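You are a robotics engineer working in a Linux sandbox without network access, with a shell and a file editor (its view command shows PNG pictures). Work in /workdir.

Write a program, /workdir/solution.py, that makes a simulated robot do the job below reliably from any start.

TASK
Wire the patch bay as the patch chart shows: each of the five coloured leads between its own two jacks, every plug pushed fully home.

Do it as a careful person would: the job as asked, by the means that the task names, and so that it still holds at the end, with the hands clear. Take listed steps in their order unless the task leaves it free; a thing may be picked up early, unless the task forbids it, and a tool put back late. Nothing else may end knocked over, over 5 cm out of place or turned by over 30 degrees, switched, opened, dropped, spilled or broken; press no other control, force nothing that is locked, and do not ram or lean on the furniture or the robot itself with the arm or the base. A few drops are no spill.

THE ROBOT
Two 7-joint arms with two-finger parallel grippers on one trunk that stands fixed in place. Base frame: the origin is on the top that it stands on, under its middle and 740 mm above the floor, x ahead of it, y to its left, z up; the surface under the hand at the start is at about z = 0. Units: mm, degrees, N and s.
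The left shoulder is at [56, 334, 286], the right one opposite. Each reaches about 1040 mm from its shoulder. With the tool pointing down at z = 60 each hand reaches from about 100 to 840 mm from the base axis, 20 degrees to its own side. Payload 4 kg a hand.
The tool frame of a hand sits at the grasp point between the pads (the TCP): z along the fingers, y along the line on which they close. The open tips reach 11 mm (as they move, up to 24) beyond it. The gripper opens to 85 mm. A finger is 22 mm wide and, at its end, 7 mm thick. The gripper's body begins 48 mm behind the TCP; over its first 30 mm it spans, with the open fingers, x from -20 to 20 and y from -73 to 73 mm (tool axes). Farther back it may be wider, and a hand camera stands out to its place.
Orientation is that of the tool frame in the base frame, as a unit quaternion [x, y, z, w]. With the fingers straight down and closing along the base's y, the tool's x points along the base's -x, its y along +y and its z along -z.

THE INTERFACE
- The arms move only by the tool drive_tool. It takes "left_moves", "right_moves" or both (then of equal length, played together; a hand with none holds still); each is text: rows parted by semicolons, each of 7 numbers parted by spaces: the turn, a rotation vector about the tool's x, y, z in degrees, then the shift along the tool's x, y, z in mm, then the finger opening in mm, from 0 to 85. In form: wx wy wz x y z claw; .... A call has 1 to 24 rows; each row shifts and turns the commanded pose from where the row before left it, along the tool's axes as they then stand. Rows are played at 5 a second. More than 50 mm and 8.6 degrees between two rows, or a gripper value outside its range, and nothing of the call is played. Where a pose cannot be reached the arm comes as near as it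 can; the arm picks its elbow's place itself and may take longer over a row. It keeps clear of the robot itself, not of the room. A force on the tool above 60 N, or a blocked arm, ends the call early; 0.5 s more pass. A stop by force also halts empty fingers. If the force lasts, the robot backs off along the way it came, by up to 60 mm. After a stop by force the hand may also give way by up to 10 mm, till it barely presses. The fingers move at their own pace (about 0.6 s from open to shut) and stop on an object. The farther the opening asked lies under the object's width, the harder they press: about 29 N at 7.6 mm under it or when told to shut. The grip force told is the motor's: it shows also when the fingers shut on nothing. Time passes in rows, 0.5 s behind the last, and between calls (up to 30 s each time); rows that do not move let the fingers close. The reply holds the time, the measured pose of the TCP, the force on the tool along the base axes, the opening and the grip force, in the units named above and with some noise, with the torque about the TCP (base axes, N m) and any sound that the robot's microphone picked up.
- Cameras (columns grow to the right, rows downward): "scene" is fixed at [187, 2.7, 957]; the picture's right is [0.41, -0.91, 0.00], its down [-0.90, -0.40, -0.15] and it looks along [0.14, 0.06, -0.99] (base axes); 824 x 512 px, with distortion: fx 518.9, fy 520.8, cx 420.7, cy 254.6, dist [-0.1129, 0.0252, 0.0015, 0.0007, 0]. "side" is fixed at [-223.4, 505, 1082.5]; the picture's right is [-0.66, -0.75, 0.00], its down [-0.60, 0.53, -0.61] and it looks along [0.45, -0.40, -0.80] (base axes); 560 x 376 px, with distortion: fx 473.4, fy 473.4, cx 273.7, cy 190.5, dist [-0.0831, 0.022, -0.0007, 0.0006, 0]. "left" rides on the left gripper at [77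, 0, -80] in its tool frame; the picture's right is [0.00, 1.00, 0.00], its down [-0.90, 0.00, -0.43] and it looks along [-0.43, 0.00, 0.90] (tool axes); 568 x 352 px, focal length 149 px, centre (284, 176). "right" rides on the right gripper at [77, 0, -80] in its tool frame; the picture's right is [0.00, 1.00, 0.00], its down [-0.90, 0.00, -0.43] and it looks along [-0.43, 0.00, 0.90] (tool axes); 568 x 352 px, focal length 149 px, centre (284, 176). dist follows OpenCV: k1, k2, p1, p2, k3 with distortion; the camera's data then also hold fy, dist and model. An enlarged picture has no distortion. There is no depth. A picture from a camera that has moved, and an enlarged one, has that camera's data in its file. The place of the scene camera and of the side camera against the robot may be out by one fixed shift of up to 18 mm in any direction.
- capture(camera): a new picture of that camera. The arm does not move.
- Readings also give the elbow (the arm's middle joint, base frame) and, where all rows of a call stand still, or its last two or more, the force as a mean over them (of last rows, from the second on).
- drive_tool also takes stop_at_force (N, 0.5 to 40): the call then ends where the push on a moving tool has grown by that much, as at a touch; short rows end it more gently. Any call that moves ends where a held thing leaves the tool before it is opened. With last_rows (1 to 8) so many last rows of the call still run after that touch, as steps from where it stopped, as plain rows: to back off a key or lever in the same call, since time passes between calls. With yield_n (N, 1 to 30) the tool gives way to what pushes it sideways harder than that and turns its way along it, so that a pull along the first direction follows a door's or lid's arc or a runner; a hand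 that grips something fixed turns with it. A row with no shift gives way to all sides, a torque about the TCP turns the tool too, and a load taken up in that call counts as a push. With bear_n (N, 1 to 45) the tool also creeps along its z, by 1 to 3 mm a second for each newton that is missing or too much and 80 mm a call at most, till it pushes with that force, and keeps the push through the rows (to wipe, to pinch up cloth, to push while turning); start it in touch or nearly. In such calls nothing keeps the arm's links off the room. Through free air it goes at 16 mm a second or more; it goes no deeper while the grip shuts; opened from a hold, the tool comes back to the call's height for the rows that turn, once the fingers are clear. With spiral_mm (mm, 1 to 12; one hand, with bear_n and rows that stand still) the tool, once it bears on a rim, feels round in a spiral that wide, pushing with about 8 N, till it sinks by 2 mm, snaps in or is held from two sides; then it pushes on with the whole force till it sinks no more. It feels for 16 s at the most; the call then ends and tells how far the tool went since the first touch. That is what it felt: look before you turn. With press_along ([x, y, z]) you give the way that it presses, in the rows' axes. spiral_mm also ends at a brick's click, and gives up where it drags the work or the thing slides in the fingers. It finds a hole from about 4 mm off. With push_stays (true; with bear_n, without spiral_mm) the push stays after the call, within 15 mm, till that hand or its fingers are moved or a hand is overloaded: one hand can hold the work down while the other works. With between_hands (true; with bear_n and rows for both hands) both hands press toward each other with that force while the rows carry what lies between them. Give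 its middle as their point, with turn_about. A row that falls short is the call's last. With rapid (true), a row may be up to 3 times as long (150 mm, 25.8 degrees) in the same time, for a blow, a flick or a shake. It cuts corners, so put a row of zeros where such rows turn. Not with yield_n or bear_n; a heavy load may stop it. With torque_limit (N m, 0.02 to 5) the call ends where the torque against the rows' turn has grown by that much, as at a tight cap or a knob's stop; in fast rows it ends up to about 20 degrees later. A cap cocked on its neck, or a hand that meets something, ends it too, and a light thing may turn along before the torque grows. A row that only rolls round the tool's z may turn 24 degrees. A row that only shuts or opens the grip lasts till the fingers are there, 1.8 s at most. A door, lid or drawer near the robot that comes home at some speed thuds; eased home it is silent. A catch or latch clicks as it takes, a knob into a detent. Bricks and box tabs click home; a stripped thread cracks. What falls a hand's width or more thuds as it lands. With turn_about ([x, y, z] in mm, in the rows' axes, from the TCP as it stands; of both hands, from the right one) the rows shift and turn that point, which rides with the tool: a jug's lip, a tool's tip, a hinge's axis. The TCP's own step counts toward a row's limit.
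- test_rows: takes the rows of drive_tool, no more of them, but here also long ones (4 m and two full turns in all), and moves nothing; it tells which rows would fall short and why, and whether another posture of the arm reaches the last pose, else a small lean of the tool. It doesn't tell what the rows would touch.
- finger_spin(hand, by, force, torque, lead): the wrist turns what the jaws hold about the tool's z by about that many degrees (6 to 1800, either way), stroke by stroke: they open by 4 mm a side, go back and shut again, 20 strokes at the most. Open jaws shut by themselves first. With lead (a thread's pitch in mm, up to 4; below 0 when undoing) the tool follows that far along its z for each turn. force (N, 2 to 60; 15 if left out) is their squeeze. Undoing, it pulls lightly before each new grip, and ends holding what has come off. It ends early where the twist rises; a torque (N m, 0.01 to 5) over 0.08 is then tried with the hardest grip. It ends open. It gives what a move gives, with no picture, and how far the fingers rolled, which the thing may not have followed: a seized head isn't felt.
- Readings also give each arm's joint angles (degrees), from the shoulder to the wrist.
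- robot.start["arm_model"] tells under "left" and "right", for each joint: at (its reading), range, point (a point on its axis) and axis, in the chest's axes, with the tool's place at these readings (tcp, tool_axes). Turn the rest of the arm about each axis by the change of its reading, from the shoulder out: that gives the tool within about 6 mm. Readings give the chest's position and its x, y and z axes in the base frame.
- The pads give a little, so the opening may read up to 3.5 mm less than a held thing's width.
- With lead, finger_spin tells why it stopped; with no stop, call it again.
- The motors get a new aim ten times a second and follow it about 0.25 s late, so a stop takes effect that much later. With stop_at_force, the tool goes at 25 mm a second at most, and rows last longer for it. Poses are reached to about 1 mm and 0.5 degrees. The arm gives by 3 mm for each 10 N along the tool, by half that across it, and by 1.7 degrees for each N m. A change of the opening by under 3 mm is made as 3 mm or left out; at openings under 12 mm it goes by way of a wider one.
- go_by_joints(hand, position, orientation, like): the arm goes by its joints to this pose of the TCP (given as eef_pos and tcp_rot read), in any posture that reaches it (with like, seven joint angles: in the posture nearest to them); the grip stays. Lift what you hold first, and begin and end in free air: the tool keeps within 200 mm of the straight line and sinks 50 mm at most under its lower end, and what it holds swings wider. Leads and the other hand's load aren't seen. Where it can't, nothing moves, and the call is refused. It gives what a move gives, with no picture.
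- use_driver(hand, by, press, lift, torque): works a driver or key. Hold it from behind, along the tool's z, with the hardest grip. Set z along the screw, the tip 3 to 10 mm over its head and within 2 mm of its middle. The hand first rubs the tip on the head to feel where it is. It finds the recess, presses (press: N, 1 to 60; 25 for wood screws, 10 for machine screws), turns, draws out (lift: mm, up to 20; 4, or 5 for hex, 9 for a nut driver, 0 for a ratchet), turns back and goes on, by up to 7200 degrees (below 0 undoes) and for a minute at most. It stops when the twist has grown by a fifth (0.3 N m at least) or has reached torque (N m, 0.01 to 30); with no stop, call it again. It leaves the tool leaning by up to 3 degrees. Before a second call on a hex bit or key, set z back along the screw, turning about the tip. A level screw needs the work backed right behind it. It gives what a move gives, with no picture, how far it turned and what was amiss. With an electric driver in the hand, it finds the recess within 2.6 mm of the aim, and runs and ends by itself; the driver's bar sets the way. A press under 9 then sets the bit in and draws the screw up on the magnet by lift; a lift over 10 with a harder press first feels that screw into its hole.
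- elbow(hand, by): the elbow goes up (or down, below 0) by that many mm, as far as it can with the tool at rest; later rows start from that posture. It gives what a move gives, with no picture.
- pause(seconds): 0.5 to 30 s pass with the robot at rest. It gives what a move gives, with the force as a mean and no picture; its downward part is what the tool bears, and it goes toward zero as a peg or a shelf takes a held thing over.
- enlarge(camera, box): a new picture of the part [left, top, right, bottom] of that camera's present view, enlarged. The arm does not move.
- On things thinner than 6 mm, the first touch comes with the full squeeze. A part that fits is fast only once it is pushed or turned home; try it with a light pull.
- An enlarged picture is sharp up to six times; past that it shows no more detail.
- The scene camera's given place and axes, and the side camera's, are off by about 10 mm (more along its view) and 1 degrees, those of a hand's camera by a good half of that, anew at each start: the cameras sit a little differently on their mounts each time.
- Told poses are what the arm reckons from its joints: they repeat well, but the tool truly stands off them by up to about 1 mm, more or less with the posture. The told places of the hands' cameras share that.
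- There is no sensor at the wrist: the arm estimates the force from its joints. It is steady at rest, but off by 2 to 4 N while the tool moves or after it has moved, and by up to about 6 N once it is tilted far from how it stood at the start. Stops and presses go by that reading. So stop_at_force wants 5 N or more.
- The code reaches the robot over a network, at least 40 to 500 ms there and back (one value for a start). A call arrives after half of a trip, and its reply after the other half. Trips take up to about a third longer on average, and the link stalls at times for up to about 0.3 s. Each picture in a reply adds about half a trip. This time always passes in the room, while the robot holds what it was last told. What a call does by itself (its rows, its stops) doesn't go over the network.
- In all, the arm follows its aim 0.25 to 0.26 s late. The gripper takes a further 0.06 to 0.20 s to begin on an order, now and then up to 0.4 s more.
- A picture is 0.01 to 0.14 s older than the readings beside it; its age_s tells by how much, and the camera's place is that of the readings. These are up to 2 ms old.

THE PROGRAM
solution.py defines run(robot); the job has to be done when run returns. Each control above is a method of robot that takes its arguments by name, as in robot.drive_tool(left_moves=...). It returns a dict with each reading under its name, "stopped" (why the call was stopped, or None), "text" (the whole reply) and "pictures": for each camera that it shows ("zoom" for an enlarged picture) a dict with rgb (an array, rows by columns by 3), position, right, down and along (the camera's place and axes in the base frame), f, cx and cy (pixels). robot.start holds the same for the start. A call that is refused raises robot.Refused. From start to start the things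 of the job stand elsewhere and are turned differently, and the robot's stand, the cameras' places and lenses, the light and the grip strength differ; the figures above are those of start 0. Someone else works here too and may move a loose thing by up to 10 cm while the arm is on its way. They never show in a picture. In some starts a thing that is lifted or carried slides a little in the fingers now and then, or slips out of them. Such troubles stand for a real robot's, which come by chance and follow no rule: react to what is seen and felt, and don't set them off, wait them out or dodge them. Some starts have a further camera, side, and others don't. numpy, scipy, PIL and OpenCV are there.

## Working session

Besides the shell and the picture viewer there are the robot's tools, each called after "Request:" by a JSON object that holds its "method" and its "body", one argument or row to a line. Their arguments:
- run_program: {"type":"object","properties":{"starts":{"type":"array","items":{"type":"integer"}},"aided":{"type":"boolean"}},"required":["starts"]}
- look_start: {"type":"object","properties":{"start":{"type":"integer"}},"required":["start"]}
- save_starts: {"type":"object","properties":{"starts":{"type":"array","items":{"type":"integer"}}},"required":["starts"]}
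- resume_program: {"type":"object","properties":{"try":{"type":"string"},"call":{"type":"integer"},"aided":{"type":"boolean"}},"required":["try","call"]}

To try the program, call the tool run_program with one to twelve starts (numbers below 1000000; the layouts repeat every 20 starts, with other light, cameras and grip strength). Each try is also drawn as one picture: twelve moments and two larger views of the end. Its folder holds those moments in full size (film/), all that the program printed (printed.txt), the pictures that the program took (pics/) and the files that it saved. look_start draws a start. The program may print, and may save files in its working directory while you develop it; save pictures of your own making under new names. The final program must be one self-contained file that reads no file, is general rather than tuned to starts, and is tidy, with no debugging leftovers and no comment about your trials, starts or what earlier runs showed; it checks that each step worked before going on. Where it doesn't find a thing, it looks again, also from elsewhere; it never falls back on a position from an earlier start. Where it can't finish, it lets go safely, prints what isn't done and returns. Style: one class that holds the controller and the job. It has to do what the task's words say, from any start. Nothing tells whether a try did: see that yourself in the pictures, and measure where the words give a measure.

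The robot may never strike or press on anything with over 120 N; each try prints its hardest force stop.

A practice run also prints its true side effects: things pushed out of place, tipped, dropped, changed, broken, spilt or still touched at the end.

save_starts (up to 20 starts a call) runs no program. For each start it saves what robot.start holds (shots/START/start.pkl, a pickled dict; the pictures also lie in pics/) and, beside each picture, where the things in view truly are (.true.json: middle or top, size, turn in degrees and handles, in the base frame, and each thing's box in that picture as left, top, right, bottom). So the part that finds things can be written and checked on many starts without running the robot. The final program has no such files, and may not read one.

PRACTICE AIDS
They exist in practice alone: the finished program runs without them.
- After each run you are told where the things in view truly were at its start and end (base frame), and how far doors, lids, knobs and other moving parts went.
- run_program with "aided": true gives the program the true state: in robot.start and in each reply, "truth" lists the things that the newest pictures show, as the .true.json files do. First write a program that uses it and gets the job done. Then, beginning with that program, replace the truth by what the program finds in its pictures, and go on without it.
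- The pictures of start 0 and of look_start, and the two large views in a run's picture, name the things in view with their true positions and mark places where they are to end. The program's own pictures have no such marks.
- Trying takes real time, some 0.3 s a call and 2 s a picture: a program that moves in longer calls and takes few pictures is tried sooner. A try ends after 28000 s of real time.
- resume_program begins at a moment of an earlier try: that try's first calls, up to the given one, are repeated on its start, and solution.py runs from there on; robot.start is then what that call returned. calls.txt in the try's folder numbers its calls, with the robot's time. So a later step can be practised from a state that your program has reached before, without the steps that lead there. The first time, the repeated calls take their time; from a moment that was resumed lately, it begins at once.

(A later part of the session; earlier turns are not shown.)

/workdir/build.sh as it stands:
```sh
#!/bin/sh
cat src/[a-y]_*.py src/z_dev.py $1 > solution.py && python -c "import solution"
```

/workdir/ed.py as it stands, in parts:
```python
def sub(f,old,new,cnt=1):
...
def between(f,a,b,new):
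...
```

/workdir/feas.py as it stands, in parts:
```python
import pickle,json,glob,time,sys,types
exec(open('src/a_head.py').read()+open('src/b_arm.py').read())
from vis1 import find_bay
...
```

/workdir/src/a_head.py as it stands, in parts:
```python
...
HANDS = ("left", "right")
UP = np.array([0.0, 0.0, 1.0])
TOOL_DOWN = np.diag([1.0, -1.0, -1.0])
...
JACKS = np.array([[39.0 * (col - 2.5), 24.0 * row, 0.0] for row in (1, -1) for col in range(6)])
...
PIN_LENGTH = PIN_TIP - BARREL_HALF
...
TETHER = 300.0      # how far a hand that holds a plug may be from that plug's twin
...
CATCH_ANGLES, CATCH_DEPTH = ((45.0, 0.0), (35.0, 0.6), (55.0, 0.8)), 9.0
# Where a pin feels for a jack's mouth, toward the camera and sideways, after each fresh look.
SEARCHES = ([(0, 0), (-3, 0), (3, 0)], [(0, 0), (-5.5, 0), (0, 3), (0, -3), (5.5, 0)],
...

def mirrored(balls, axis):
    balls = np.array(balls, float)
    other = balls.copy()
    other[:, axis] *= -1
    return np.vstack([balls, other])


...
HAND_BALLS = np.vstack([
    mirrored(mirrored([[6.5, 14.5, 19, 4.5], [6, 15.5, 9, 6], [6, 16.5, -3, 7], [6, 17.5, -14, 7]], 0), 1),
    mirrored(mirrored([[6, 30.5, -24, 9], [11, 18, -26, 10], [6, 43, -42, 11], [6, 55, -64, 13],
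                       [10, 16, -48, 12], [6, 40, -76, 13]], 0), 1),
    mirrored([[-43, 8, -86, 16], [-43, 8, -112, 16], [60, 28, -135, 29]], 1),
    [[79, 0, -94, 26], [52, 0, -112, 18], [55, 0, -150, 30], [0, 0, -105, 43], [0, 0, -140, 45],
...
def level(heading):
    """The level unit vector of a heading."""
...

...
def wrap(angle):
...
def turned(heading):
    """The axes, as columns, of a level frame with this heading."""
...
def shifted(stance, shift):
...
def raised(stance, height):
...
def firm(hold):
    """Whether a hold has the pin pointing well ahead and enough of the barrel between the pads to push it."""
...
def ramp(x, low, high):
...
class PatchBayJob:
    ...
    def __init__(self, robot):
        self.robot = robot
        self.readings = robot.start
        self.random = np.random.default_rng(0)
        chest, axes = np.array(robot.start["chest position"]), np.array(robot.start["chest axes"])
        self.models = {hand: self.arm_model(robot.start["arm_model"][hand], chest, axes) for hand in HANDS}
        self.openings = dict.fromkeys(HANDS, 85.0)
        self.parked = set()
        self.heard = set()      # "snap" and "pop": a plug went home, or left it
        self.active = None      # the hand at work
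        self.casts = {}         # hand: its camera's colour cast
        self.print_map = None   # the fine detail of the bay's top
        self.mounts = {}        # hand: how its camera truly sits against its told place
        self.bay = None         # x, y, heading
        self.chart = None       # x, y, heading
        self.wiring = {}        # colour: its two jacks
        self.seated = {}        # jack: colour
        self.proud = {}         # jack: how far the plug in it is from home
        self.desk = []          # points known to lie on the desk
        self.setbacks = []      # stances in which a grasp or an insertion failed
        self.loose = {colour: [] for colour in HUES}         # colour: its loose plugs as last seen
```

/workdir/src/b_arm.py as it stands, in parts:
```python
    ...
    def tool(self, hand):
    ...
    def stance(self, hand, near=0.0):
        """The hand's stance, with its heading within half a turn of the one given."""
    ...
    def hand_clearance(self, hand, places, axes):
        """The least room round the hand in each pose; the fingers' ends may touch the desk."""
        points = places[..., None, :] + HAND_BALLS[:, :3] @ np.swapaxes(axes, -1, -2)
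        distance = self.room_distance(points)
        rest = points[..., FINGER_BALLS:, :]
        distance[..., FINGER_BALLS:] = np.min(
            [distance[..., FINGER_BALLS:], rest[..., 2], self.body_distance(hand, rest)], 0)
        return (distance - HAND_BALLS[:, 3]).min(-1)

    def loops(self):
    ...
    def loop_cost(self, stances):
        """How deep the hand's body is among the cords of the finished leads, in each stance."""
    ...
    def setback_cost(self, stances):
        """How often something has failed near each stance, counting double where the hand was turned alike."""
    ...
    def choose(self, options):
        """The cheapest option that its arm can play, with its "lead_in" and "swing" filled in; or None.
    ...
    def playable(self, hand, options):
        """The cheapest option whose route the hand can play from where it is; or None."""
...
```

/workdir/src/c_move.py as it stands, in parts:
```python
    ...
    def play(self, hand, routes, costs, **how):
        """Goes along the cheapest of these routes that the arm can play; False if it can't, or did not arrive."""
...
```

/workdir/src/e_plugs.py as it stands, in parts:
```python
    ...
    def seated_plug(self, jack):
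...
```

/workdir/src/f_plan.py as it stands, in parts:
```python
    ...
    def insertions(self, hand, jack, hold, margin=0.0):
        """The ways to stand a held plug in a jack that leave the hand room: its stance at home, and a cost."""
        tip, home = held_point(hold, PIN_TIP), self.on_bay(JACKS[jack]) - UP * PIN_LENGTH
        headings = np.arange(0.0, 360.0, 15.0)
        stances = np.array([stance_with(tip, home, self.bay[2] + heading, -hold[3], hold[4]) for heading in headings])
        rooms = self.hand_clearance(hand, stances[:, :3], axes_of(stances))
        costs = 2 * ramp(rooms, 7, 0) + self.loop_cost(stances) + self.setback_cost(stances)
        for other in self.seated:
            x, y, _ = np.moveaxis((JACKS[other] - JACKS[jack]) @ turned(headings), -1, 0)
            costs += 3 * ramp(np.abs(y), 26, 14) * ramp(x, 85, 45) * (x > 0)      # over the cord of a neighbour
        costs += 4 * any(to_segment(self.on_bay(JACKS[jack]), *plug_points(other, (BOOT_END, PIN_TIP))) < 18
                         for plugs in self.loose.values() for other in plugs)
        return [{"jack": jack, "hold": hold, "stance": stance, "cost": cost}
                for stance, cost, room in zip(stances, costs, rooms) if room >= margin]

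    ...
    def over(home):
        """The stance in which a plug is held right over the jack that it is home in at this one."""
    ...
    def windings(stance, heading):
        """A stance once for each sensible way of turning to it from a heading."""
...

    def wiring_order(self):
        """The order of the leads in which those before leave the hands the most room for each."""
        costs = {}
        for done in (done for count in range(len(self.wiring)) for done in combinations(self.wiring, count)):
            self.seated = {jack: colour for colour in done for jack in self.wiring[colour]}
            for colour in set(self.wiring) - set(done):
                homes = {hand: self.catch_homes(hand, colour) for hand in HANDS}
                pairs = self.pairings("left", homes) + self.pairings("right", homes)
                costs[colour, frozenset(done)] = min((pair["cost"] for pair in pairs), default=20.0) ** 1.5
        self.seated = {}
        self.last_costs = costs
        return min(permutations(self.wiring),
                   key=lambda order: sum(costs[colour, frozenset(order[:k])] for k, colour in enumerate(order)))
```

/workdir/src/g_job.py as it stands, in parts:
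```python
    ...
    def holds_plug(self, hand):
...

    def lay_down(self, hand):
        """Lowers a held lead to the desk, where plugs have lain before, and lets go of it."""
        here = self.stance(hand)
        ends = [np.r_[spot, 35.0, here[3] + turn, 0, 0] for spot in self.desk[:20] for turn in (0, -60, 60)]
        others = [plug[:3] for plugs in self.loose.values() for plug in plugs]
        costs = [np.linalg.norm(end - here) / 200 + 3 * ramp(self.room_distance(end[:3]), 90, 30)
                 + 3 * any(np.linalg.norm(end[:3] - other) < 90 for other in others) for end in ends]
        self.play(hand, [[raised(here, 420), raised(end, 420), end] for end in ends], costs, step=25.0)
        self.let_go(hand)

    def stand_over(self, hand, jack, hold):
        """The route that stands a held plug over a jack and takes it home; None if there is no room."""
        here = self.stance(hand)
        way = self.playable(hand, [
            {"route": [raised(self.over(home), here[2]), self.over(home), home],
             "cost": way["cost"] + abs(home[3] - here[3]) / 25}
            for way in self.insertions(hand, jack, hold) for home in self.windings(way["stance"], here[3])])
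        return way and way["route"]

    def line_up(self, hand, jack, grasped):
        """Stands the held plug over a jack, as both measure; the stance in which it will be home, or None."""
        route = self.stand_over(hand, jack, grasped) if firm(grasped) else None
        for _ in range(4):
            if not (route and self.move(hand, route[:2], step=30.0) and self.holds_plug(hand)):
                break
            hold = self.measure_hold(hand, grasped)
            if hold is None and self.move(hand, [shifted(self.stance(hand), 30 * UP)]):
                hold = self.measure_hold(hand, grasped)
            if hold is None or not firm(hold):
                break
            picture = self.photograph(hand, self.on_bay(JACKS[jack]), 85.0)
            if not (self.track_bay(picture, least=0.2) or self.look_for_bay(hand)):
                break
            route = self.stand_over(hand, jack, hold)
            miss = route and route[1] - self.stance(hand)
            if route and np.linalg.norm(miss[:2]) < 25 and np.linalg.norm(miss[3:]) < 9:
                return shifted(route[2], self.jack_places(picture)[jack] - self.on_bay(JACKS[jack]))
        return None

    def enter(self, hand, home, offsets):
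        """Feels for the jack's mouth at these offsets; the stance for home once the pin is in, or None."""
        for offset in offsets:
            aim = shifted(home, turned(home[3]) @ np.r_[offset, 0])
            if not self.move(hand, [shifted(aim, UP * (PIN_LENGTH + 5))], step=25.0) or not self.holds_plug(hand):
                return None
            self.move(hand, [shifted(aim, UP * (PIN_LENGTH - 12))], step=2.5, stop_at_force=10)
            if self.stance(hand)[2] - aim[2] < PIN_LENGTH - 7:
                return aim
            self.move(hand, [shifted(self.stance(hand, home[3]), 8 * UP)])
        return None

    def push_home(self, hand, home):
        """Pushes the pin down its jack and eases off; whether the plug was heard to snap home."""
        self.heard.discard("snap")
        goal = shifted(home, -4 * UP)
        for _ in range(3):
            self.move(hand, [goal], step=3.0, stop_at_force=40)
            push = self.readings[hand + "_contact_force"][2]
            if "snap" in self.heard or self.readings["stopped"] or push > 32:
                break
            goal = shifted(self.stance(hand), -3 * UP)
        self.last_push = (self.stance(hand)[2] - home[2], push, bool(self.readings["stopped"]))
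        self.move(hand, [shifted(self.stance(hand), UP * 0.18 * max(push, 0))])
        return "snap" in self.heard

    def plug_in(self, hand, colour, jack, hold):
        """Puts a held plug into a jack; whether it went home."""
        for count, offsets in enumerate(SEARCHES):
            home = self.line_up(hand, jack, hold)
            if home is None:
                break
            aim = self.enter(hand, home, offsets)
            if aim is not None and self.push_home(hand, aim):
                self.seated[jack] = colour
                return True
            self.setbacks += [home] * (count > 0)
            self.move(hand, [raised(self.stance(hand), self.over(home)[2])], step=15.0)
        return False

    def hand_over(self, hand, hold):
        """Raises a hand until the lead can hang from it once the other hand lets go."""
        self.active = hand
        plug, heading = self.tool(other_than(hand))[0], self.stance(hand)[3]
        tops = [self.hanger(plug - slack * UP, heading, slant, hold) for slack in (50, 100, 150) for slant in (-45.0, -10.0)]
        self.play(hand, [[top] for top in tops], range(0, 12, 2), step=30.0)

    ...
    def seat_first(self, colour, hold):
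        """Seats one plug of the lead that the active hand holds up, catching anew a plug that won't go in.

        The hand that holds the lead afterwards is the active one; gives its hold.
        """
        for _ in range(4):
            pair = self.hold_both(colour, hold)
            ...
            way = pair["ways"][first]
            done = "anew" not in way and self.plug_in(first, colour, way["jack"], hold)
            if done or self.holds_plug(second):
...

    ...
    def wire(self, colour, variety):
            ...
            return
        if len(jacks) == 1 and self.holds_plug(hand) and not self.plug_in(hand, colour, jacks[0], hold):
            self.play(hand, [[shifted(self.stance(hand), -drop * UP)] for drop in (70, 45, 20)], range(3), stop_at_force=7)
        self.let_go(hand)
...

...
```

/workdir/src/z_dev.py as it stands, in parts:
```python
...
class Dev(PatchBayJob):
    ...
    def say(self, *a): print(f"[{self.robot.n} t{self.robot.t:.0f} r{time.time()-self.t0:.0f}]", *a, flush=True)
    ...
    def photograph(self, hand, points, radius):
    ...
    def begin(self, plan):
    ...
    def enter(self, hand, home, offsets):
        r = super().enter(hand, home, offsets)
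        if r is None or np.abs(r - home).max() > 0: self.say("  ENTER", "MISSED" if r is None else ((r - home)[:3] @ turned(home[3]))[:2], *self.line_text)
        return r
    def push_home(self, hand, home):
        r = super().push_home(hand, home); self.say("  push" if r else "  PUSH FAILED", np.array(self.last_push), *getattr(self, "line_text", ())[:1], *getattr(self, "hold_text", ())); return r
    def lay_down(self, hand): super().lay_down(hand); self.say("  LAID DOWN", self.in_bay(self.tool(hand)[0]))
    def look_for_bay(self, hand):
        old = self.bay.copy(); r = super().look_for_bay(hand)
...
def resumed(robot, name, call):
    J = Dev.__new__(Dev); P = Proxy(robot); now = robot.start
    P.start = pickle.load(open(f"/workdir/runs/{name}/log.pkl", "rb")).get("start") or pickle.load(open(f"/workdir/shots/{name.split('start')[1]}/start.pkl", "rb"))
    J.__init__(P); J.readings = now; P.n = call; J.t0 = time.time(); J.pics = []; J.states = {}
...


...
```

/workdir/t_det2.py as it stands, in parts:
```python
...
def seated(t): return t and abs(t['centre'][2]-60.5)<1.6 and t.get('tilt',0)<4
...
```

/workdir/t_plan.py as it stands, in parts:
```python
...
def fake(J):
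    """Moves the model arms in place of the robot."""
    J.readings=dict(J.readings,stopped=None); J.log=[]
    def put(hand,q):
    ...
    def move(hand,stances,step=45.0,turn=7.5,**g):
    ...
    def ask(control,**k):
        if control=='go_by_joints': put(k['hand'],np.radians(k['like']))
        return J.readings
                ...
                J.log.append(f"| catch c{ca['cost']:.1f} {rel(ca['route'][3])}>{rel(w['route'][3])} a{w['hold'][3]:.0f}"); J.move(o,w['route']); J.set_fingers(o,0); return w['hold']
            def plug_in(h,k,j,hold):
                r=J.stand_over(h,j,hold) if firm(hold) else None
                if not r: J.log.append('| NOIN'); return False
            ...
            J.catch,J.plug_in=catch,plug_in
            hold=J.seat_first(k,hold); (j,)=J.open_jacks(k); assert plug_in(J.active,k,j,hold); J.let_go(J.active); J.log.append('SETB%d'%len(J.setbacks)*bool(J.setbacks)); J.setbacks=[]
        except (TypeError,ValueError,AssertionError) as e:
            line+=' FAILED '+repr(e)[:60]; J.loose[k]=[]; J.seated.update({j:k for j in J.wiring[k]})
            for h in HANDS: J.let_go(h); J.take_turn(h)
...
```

```bash
cd /workdir; cat > /tmp/e.py <<'E'
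import sys; sys.path.insert(0,'/workdir')
from ed import *
sub('f_plan.py','''        costs = 2 * ramp(rooms, 7, 0) + self.loop_cost(stances) + self.setback_cost(stances)
''','''        costs = (2 * ramp(rooms, 7, 0) + 3 * ramp(np.abs(wrap(stances[:, 3] - OWN_SIDE[hand])), 45, 150)
                 + self.loop_cost(stances) + self.setback_cost(stances))
''')
sub('a_head.py','UP = np.array','OWN_SIDE = {"left": 70.0, "right": -70.0}       # the heading in which each arm works most freely\nUP = np.array')
sub('a_head.py','''        self.setbacks = []  ''','''        self.anchor = None      # where the twin of the active hand's plug is held or seated
        self.setbacks = []  ''')
sub('b_arm.py','''        return (distance - HAND_BALLS[:, 3]).min(-1)
''','''        room = (distance - HAND_BALLS[:, 3]).min(-1)
        if self.anchor is None or not self.holds_plug(hand):
            return room
        return np.minimum(room, TETHER - np.linalg.norm(places - self.anchor, axis=-1))
''')
sub('b_arm.py','"""The least room round the hand in each pose; the fingers\' ends may touch the desk."""','"""The least room round the hand in each pose, or slack of its lead; the fingers\' ends may touch the desk."""')
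between('g_job.py','    def stand_over(','    def line_up(','''    def stand_over(self, hand, jack, hold):
        """The route that stands a held plug over a jack and takes it home; None if there is no room.

        If the arm can't play one from its posture, it changes that first.
        """
        here, ways = self.stance(hand), self.insertions(hand, jack, hold)
        way = self.playable(hand, [
            {"route": [raised(self.over(home), here[2]), self.over(home), home],
             "cost": way["cost"] + abs(home[3] - here[3]) / 25}
            for way in ways for home in self.windings(way["stance"], here[3])])
        if way:
            return way["route"]
        plan = self.choose([dict(way, hand=hand, route=[self.over(way["stance"]), way["stance"]]) for way in ways])
        return [plan["route"][0], *plan["route"]] if plan and self.begin(plan) else None

''')
between('g_job.py','    def enter(','    def push_home(','''    def sweep_to(self, hand, home, heading):
        """Brings the pin down beside its jack and low across it, to push the cords that lie there out of its way."""
        high, low = shifted(self.over(home), 30 * UP), shifted(home, UP * (PIN_LENGTH + 3))
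        routes = [[shifted(high, before * level(heading)), shifted(low, before * level(heading)),
                   shifted(low, -beyond * level(heading)), low] for before, beyond in ((23, 23), (23, 12), (16, 16), (16, 5))]
        self.move(hand, [high], step=25.0)
        self.play(hand, routes, range(0, 8, 2), step=5.0, stop_at_force=12)

    def enter(self, hand, home, offsets):
        """Feels for the jack's mouth at these offsets; the stance for home once the pin is in, or None.

        It gives up where the pin is stopped above the bay's top.
        """
        for offset in offsets:
            aim = shifted(home, turned(home[3]) @ np.r_[offset, 0])
            if not self.move(hand, [shifted(aim, UP * (PIN_LENGTH + 5))], step=25.0) or not self.holds_plug(hand):
                return None
            self.move(hand, [shifted(aim, UP * (PIN_LENGTH - 12))], step=2.5, stop_at_force=10)
            tip = self.stance(hand)[2] - aim[2] - PIN_LENGTH
            self.last_tips.append(tip)
            if tip < -7:
                return aim
            if tip > 3.5:
                return None
            self.move(hand, [shifted(self.stance(hand, home[3]), 8 * UP)])
        return None

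''')
between('g_job.py','    def plug_in(','    def hand_over(','''    def plug_in(self, hand, colour, jack, hold, anchor):
        """Puts a held plug, whose twin is at the anchor, into a jack; whether it went home."""
        self.anchor = anchor
        outward = self.bay[2] + 90 * np.sign(JACKS[jack, 1])
        for count, (offsets, sweep) in enumerate(TRIES):
            home = self.line_up(hand, jack, hold)
            if home is None:
                break
            if sweep is not None:
                self.sweep_to(hand, home, outward + sweep)
            aim = self.enter(hand, home, offsets)
            if aim is not None and self.push_home(hand, aim):
                self.seated[jack] = colour
                break
            self.setbacks += [home] * (count % 2)
            self.move(hand, [raised(self.stance(hand), self.over(home)[2])], step=15.0)
        self.anchor = None
        return jack in self.seated

''')
between('a_head.py','# Where a pin feels','\n\ndef mirrored','''# The tries at a jack: where the pin feels for its mouth, toward the camera and sideways, and from
# which side, counted from the bay's nearer edge, it first sweeps cords away.
TRIES = (([(0, 0), (-3, 0), (3, 0)], None), ([(0, 0), (-5.5, 0), (0, 3), (0, -3), (5.5, 0)], 0),
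         ([(0, 0), (-3, 0), (3, 0)], 60), ([(0, 0), (-3, 2.5), (-3, -2.5), (3, 2.5), (3, -2.5)], -60),
         ([(0, 0), (-3, 0), (3, 0)], 180))
''')
sub('g_job.py','self.plug_in(first, colour, way["jack"], hold)','self.plug_in(first, colour, way["jack"], hold, self.tool(second)[0])')
sub('g_job.py','''        if len(jacks) == 1 and self.holds_plug(hand) and not self.plug_in(hand, colour, jacks[0], hold):
            self.play(''','''        if len(jacks) == 1 and self.holds_plug(hand):
            twin = self.seated_plug(sum(self.wiring[colour]) - jacks[0])
            if not self.plug_in(hand, colour, jacks[0], hold, twin[:3]):
                self.play(''')
sub('z_dev.py','''        r = super().enter(hand, home, offsets)
        if r is None or np.abs(r - home).max() > 0: self.say("  ENTER", "MISSED" if r is None else ((r - home)[:3] @ turned(home[3]))[:2], *self.line_text)''','''        self.last_tips = []; r = super().enter(hand, home, offsets)
        if r is None: self.tag = "stuck"; self.photograph(hand, home[:3] - 25 * UP, 45.0)
        if r is None or np.abs(r - home).max() > 0: self.say("  ENTER", "MISSED" if r is None else ((r - home)[:3] @ turned(home[3]))[:2], np.array(self.last_tips), *self.line_text)''')
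sub('z_dev.py','''r = super().push_home(hand, home); self.say(''','''r = super().push_home(hand, home)
        if not r: self.tag = "stuck"; self.photograph(hand, home[:3] - 25 * UP, 45.0)
        self.say(''')
sub('z_dev.py','''*getattr(self, "line_text", ())[:1],''','''*getattr(self, "line_text", ())[:1], "head %.0f" % wrap(home[3] - self.bay[2]),''')
sub('z_dev.py','''    def lay_down(''','''    def wiring_order(self):
        r = super().wiring_order(); self.say("order", " ".join("%s%.1f" % (c[0], self.last_costs[c, frozenset(r[:k])] ** (2 / 3)) for k, c in enumerate(r))); return r
    def lay_down(''')
E
python /tmp/e.py
python - <<'E'
s=open('/workdir/t_plan.py').read()
s=s.replace("def plug_in(h,k,j,hold):\n                r=J.stand_over(h,j,hold) if firm(hold) else None","def plug_in(h,k,j,hold,anchor):\n                J.anchor=anchor; n=J.swings; r=J.stand_over(h,j,hold) if firm(hold) else None; J.anchor=None; J.log.append('RESWING'*(J.swings>n))")
s=s.replace("assert plug_in(J.active,k,j,hold)","assert plug_in(J.active,k,j,hold,J.seated_plug(sum(J.wiring[k])-j)[:3])")
s=s.replace("if control=='go_by_joints': put(k['hand'],np.radians(k['like']))","if control=='go_by_joints': put(k['hand'],np.radians(k['like'])); J.swings+=1")
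s=s.replace("J.log=[]","J.log=[]; J.swings=0")
s=s.replace("line+=' FAILED '+repr(e)[:60];","line+=' FAILED '+repr(e)[:20]; pickle.dump(dict({a:getattr(J,a) for a in 'readings openings parked active seated setbacks loose'.split()},hold=locals().get('hold')),open(f'/tmp/fail_{i}_{k}.pkl','wb'));")
open('/workdir/t_plan.py','w').write(s)
E
export OMP_NUM_THREADS=1 OPENBLAS_NUM_THREADS=1; (timeout 560 python t_plan.py 1 2 5 7 8 11 13 15 > /tmp/p1.txt 2>&1 &) ; timeout 560 python t_plan.py 4 0 3 6 9 10 12 14 > /tmp/p2.txt 2>&1; sleep 10; cut -c1-250 /tmp/p1.txt /tmp/p2.txt
```

```text
start 1
  order w0.0 r0.6 g0.3 b0.7 y0.0 23s
  white  l c1.8 a66 r0 h-121 lift480 | show first l j1 c0.2 -150/33 z165 s-45 | catch c3.4 -7>-7 a45  | in1 -150  | in11 30  4s
  red    l c1.0 a45 r0 h-132 lift480 PARKFAIL PARKFAIL | show first l j0 c1.5 -135/33 z165 s-45 | catch c2.9 13>13 a45  | in0 -135  | in10 90  5s
  green  l c0.9 a45 r0 h-9 lift480 | show first l j8 c1.6 -135/60 z245 s-45 sw | catch c3.8 20>20 a45  | in8 -135  | in3 15  7s
  blue   l c3.0 a55 r0 h-78 lift480 | show first l j7 c4.1 -120/5 z165 s-10 | catch c4.2 5>-15 a45  | in7 -120  | in2 0 SETB3 7s
  yellow r c1.9 a66 r0 h-85 lift480 | show first r j5 c2.1 -15/-132 z245 s-45 sw | catch c0.3 -132>-132 a45  | in5 -15  | in6 -135  3s
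start 2
  order w0.1 r0.6 g0.3 b0.7 y0.1 19s
  white  l c2.2 a55 r0 h-84 lift480 | show first l j1 c0.3 -120/36 z165 s-45 | catch c3.2 -4>-4 a45  | in1 -120  | in11 0  4s
  red    l c0.5 a45 r0 h-107 lift480 | show first l j0 c1.1 -135/36 z245 s-45 | catch c4.2 16>16 a45  | in0 -135  | in10 90  4s
  green  l c2.0 a55 r0 h-25 lift480 | show first l j8 c2.5 -120/-18 z245 s-45 sw | catch c3.7 22>2 a45  | in8 -120  | in3 15  6s
  blue   r c2.1 a66 r0 h-96 lift480 FAILED ValueError('too many  2s
  yellow r c1.9 a45 r0 h-101 lift480 | show first r j5 c1.8 15/-128 z165 s-45 sw | catch c0.8 -128>-108 a45  | in5 15  | in6 -135  4s
start 5
  order w0.1 r0.5 g0.3 b1.5 y0.1 27s
  white  l c5.1 a90 r0 h-68 lift480 | show first l j1 c5.2 -120/34 z165 s-45 | catch c2.7 14>-6 a45 | show first r j11 c0.2 30/-130 z205 s-45 | catch c0.7 -130>-130 a45  | in11 30  | in1 -135  7s
  red    l c0.6 a55 r0 h-90 lift480 | show first l j0 c1.2 -120/34 z245 s-45 | catch c4.2 14>14 a45  | in0 -120  | in10 75  5s
  green  l c1.0 a55 r0 h-1 lift480 | show first l j8 c1.5 -135/62 z245 s-45 sw | catch c3.1 22>22 a45  | in8 -135  | in3 60  7s
  blue   r c1.5 a55 r0 h-100 lift480 | show first l j7 c6.4 34/-135 z183 s-45 sw | catch c0.4 -135>-135 a45  | in7 -135  | in2 75  5s
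  yellow r c1.2 a45 r0 h-97 lift480 | show first r j5 c1.8 60/-103 z205 s-45 sw | catch c1.4 -103>-143 a45  | in5 60  | in6 -105  6s
start 7
  order w0.0 r0.5 g0.2 b0.9 y0.0 28s
  white  l c1.0 a55 r0 h-78 lift480 | show first l j1 c0.2 -120/42 z165 s-45 | catch c3.0 22>22 a45  | in1 -120  | in11 45  5s
  red    l c0.2 a45 r0 h-100 lift480 | show first l j0 c1.1 -135/42 z245 s-45 | catch c3.6 22>22 a45  | in0 -135  | in10 90  5s
  green  l c0.5 a45 r0 h3 lift480 | show first l j8 c1.9 -120/15 z245 s-45 sw | catch c3.5 35>-5 a35  | in8 -120  | in3 15 SETB1 9s
  blue   r c1.5 a45 r0 h-64 lift480 | show first l j7 c3.2 42/-135 z251 s-45 sw | catch c0.7 -135>-135 a45  | in7 -135  | in2 75  5s
  yellow r c1.4 a55 r0 h-100 lift480 | show first r j5 c3.0 30/-122 z245 s-45 sw | catch c0.3 -122>-122 a45  | in5 30  | in6 -120  5s
start 8
  order w0.0 r0.5 g0.2 b1.3 y0.1 28s
  white  l c1.3 a55 r0 h-77 lift480 | show first l j1 c0.3 -120/42 z165 s-45 | catch c3.3 22>42 a35  | in1 -120  | in11 60  7s
  red    l c0.5 a45 r0 h-97 lift480 | show first l j0 c1.1 -135/42 z245 s-45 | catch c3.7 22>42 a35  | in0 -135  | in10 90  8s
  green  l c0.9 a55 r0 h4 lift480 FAILED AssertionError() | show first l j8 c1.5 -120/42 z245 s-45 sw | catch c3.1 22>2 a45  | in8 -120  | NOIN 10s
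  blue   r c1.7 a55 r0 h-96 lift480 | show first r j2 c9.2 75/-96 z165 s-45 sw | catch c1.7 -96>-96 a45 | show first l j7 c2.2 -135/42 z245 s-45 sw | catch c4.9 22>2 a35  | in7 -135 RESWING | in2 105  8s
  yellow r c3.0 a66 r0 h-63 lift480 | show first r j5 c2.0 45/-123 z245 s-45 sw | catch c0.3 -123>-143 a45  | in5 45  | in6 -120  7s
start 11
  order w0.1 r0.6 g0.3 b1.3 y0.1 34s
  white  l c5.2 a90 r0 h-68 lift480 | show first l j1 c5.2 -120/39 z165 s-45 | catch c2.6 19>39 a45 | show first r j11 c0.2 45/-154 z165 s-45 | catch c1.3 -134>-154 a45  | in11 45  | in1 -150  10s
  red    l c2.9 a66 r0 h-69 lift480 | show first l j0 c1.3 -120/39 z165 s-45 | catch c3.6 19>39 a55  | in0 -120  | in10 75  7s
  green  l c2.1 a66 r0 h-11 lift480 | show first l j8 c1.8 -120/66 z245 s-45 sw | catch c3.0 26>26 a45  | in8 -120  | in3 30  9s
  blue   r c1.9 a55 r0 h-79 lift480 | show first l j7 c6.5 39/-135 z183 s-45 sw | catch c0.3 -135>-135 a45  | in7 -135  | in2 60  6s
  yellow r c1.5 a55 r0 h-87 lift480 | show first r j5 c3.4 75/-99 z165 s-45 sw | catch c1.3 -119>-119 a45  | in5 60  | in6 -105  6s
start 13
  order w0.0 r0.6 g0.3 b0.7 y0.1 35s
  white  l c1.3 a55 r0 h-85 lift480 | show first l j1 c0.5 -120/34 z165 s-45 | catch c3.4 14>14 a45  | in1 -120  | in11 30  8s
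  red    l c0.1 a45 r0 h-99 lift480 | show first l j0 c1.2 -135/34 z245 s-45 | catch c3.3 14>14 a45  | in0 -135  | in10 90  9s
  green  l c1.3 a55 r0 h-10 lift480 | show first l j8 c1.7 -135/34 z245 s-45 sw | catch c2.9 14>14 a45  | in8 -135 RESWING | in3 45  9s
  blue   r c1.6 a55 r0 h-110 lift480 FAILED ValueError('too many  2s
  yellow r c1.2 a55 r0 h-117 lift480 | show first r j5 c2.1 0/-132 z165 s-45 sw | catch c0.7 -132>-132 a45  | in5 0  | in6 -135  6s
start 15
  order w0.0 r0.6 g0.3 b1.0 y0.1 39s
  white  l c1.4 a55 r0 h-118 lift480 | show first l j1 c0.2 -150/28 z165 s-45 | catch c2.0 28>28 a45  | in1 -150  | in11 30  9s
  red    l c0.7 a45 r0 h-94 lift480 | show first l j0 c1.3 -120/55 z245 s-45 | catch c4.4 15>15 a45  | in0 -120  | in10 90  8s
  green  l c0.6 a45 r0 h-7 lift480 | show first l j8 c1.4 -135/55 z245 s-45 sw | catch c3.4 15>15 a45  | in8 -135  | in3 15  10s
  blue   r c2.7 a66 r0 h-116 lift480 FAILED ValueError('too many  3s
  yellow r c0.8 a55 r0 h-94 lift480 | show first r j5 c1.4 60/-138 z165 s-45 sw | catch c0.7 -138>-138 a45  | in5 60  | in6 -135  4s
start 4
  order g0.1 b1.4 r0.3 w2.3 y0.8 23s
  green  l c1.7 a66 r0 h34 lift480 | show first r j8 c5.9 141/30 z183 s-45 sw | catch c0.5 30>30 a45  | in8 30  | in3 135  5s
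  blue   r c1.0 a55 r0 h-79 lift480 | show first l j7 c3.7 29/150 z251 s-45 sw | catch c0.4 150>150 a45  | in7 150  | in2 75  5s
  red    l c0.5 a45 r0 h-55 lift480 | show first l j0 c1.8 165/29 z165 s-45 sw | catch c0.7 29>29 a45  | in0 165  | in10 45  7s
  white  l c2.0 a66 r0 h-66 lift480 | show first l j1 c8.4 -180/56 z165 s-10 sw | catch c2.9 16>56 a45  | in1 -180  | in11 60  5s
  yellow r c1.0 a45 r0 h-78 lift480 | show first r j5 c2.7 45/169 z245 s-45 sw | catch c2.0 169>169 a45  | in5 45  | in6 165  3s
start 0
  order g0.1 b1.5 r0.2 w1.8 y0.5 22s
  green  l c0.6 a45 r0 h0 lift480 | show first l j8 c1.3 150/20 z165 s-45 sw | catch c0.5 20>20 a45  | in8 150  | in3 15  5s
  blue   r c0.9 a45 r0 h-92 lift480 | show first l j7 c3.5 48/150 z251 s-45 sw | catch c0.3 150>170 a45  | in7 150  | in2 75  4s
  red    l c1.1 a45 r0 h-90 lift280 | show first l j0 c1.6 165/20 z165 s-45 sw | catch c0.5 20>20 a45  | in0 165  | in10 15  5s
  white  r c4.5 a66 r-6 h-108 lift360 | show first r j11 c2.8 30/133 z165 s-45 sw | catch c3.8 153>153 a45  | in11 30  | in1 105  4s
  yellow l c2.4 a55 r0 h-50 lift480 | show first l j6 c1.5 165/48 z245 s-45 sw | catch c1.4 28>28 a45  | in6 165  | in5 45  4s
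start 3
  order b0.3 g1.8 r0.4 w1.7 y3.4 25s
  blue   r c0.3 a45 r0 h-107 lift480 | show first r j2 c1.6 15/126 z165 s-45 sw | catch c1.9 146>146 a45  | in2 15  | in7 120  4s
  green  l c0.3 a45 r0 h-18 lift480 | show first r j8 c3.4 126/15 z251 s-45 sw | catch c1.3 15>15 a45  | in8 15  | in3 105  4s
  red    l c1.3 a45 r0 h-91 lift480 | show first l j0 c1.8 135/13 z165 s-45 sw | catch c0.6 13>13 a45  | in0 135  | in10 30  5s
  white  l c0.8 a45 r0 h-91 lift480 | show first r j11 c3.6 153/30 z251 s-45 sw | catch c0.3 30>30 a45  | in11 30  | in1 105  7s
  yellow r c1.2 a55 r0 h-100 lift420 | show first l j6 c8.3 40/-90 z251 s-45 sw | catch c11.8 -110>-110 a35  | in6 -90  | in5 45 SETB4 12s
start 6
  order g0.1 b1.7 r0.1 w1.7 y0.6 28s
  green  r c2.0 a66 r0 h10 lift480 | show first l j8 c2.2 46/150 z183 s-45 sw | catch c0.5 150>150 a45  | in8 150  | in3 45  5s
  blue   r c1.6 a55 r0 h-88 lift480 | show first r j7 c7.2 -60/158 z245 s-45 sw | catch c0.4 158>158 a45  | in7 -90  | in2 165  3s
  red    l c1.3 a45 r0 h-103 lift480 | show first l j0 c0.7 165/18 z165 s-45 | catch c0.5 18>18 a45  | in0 165  | in10 15  4s
  white  r c1.7 a55 r0 h-67 lift480 | show first r j11 c3.9 15/131 z165 s-10 sw | catch c3.7 151>131 a45  | in11 15  | in1 105  3s
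  yellow l c2.3 a55 r0 h-74 lift480 | show first l j6 c1.7 165/46 z245 s-45 sw | catch c2.5 6>46 a45  | in6 165  | in5 45  3s
start 9
  order g0.2 b1.8 r0.4 w2.1 y3.2 26s
  green  l c0.6 a55 r0 h18 lift480 | show first l j8 c1.6 120/20 z165 s-45 sw | catch c0.6 20>20 a45  | in8 120  | in3 30  8s
  blue   r c1.6 a55 r0 h-74 lift360 | show first l j7 c3.3 20/135 z251 s-45 sw | catch c0.3 135>135 a45  | in7 135  | in2 75  6s
  red    r c1.4 a45 r0 h-106 lift480 | show first r j10 c1.6 45/160 z165 s-45 sw | catch c0.4 160>160 a45  | in10 45  | in0 150  6s
  white  l c1.7 a55 r0 h-120 lift480 | show first r j11 c3.7 160/45 z251 s-45 | catch c0.3 45>45 a45  | in11 45  | in1 105  6s
  yellow l c1.2 a55 r0 h-84 lift480 | show first l j6 c4.1 150/48 z205 s-45 sw | catch c1.3 28>48 a55  | in6 150  | in5 45  6s
start 10
  order g0.1 b2.1 w0.1 y0.1 r2.7 35s
  green   FAILED TypeError("'NoneType  1s
  blue   r c0.7 a45 r0 h-88 lift480 | show first r j7 c3.6 -90/156 z165 s-45 sw NOWAY | show first r j7 c2.9 -75/156 z245 s-45 | catch c1.3 156>156 a45  | in7 -75  | in2 150 SETB1 8s
  white  l c2.7 a66 r0 h-98 lift480 | show first l j1 c1.6 165/16 z245 s-45 sw | catch c1.6 -4>-24 a45  | in1 165  | in11 15  7s
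  yellow r c2.7 a66 r0 h-91 lift420 | show first r j5 c1.5 15/156 z165 s-45 sw | catch c1.2 156>176 a45  | in5 15  | in6 150  7s
  red    l c0.7 a55 r0 h-92 lift360 FAILED AssertionError() | show first l j0 c4.4 165/16 z165 s-45 sw | catch c11.9 -24>16 a45  | in0 165  | NOIN 14s
start 12
  order b0.1 g1.7 w0.2 y0.3 r3.4 36s
  blue   r c0.6 a45 r0 h-114 lift480 | show first r j7 c1.7 15/158 z165 s-45 sw | catch c0.8 158>158 a45  | in7 15  | in2 150  7s
  green  l c0.4 a45 r0 h-12 lift480 | show first r j8 c3.4 130/15 z251 s-45 sw | catch c0.7 15>15 a45  | in8 15  | in3 105  7s
  white  l c1.3 a45 r0 h-98 lift480 | show first l j1 c1.6 150/18 z245 s-45 sw | catch c0.5 18>18 a45  | in1 150  | in11 30  7s
  yellow r c2.6 a66 r0 h-86 lift480 | show first r j5 c1.7 15/130 z245 s-45 sw | catch c1.8 150>150 a45  | in5 15  | in6 135  7s
  red    l c0.6 a45 r0 h-82 lift480 | show first l j0 c5.1 150/-38 z245 s-45 sw | catch c4.5 -38>-38 a35  | in0 150  | in10 -90 SETB1 9s
start 14
  order b0.1 g1.7 r0.4 w1.7 y3.2 38s
  blue   r c1.0 a55 r0 h-94 lift480 | show first r j2 c1.9 30/154 z165 s-45 sw | catch c0.8 154>154 a45  | in2 30  | in7 135  8s
  green  l c0.4 a45 r0 h-15 lift480 | show first r j8 c3.4 126/15 z251 s-45 sw | catch c0.8 15>15 a45  | in8 15  | in3 105  7s
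  red    l c1.3 a45 r0 h-94 lift480 | show first l j0 c1.8 135/14 z165 s-45 sw | catch c0.6 14>14 a45  | in0 135  | in10 30  6s
  white  l c0.8 a45 r0 h-86 lift480 | show first r j11 c3.6 154/30 z251 s-45 sw | catch c0.3 30>30 a45  | in11 30  | in1 105  7s
  yellow r c1.2 a55 r0 h-94 lift480 FAILED ValueError('too many  8s
```

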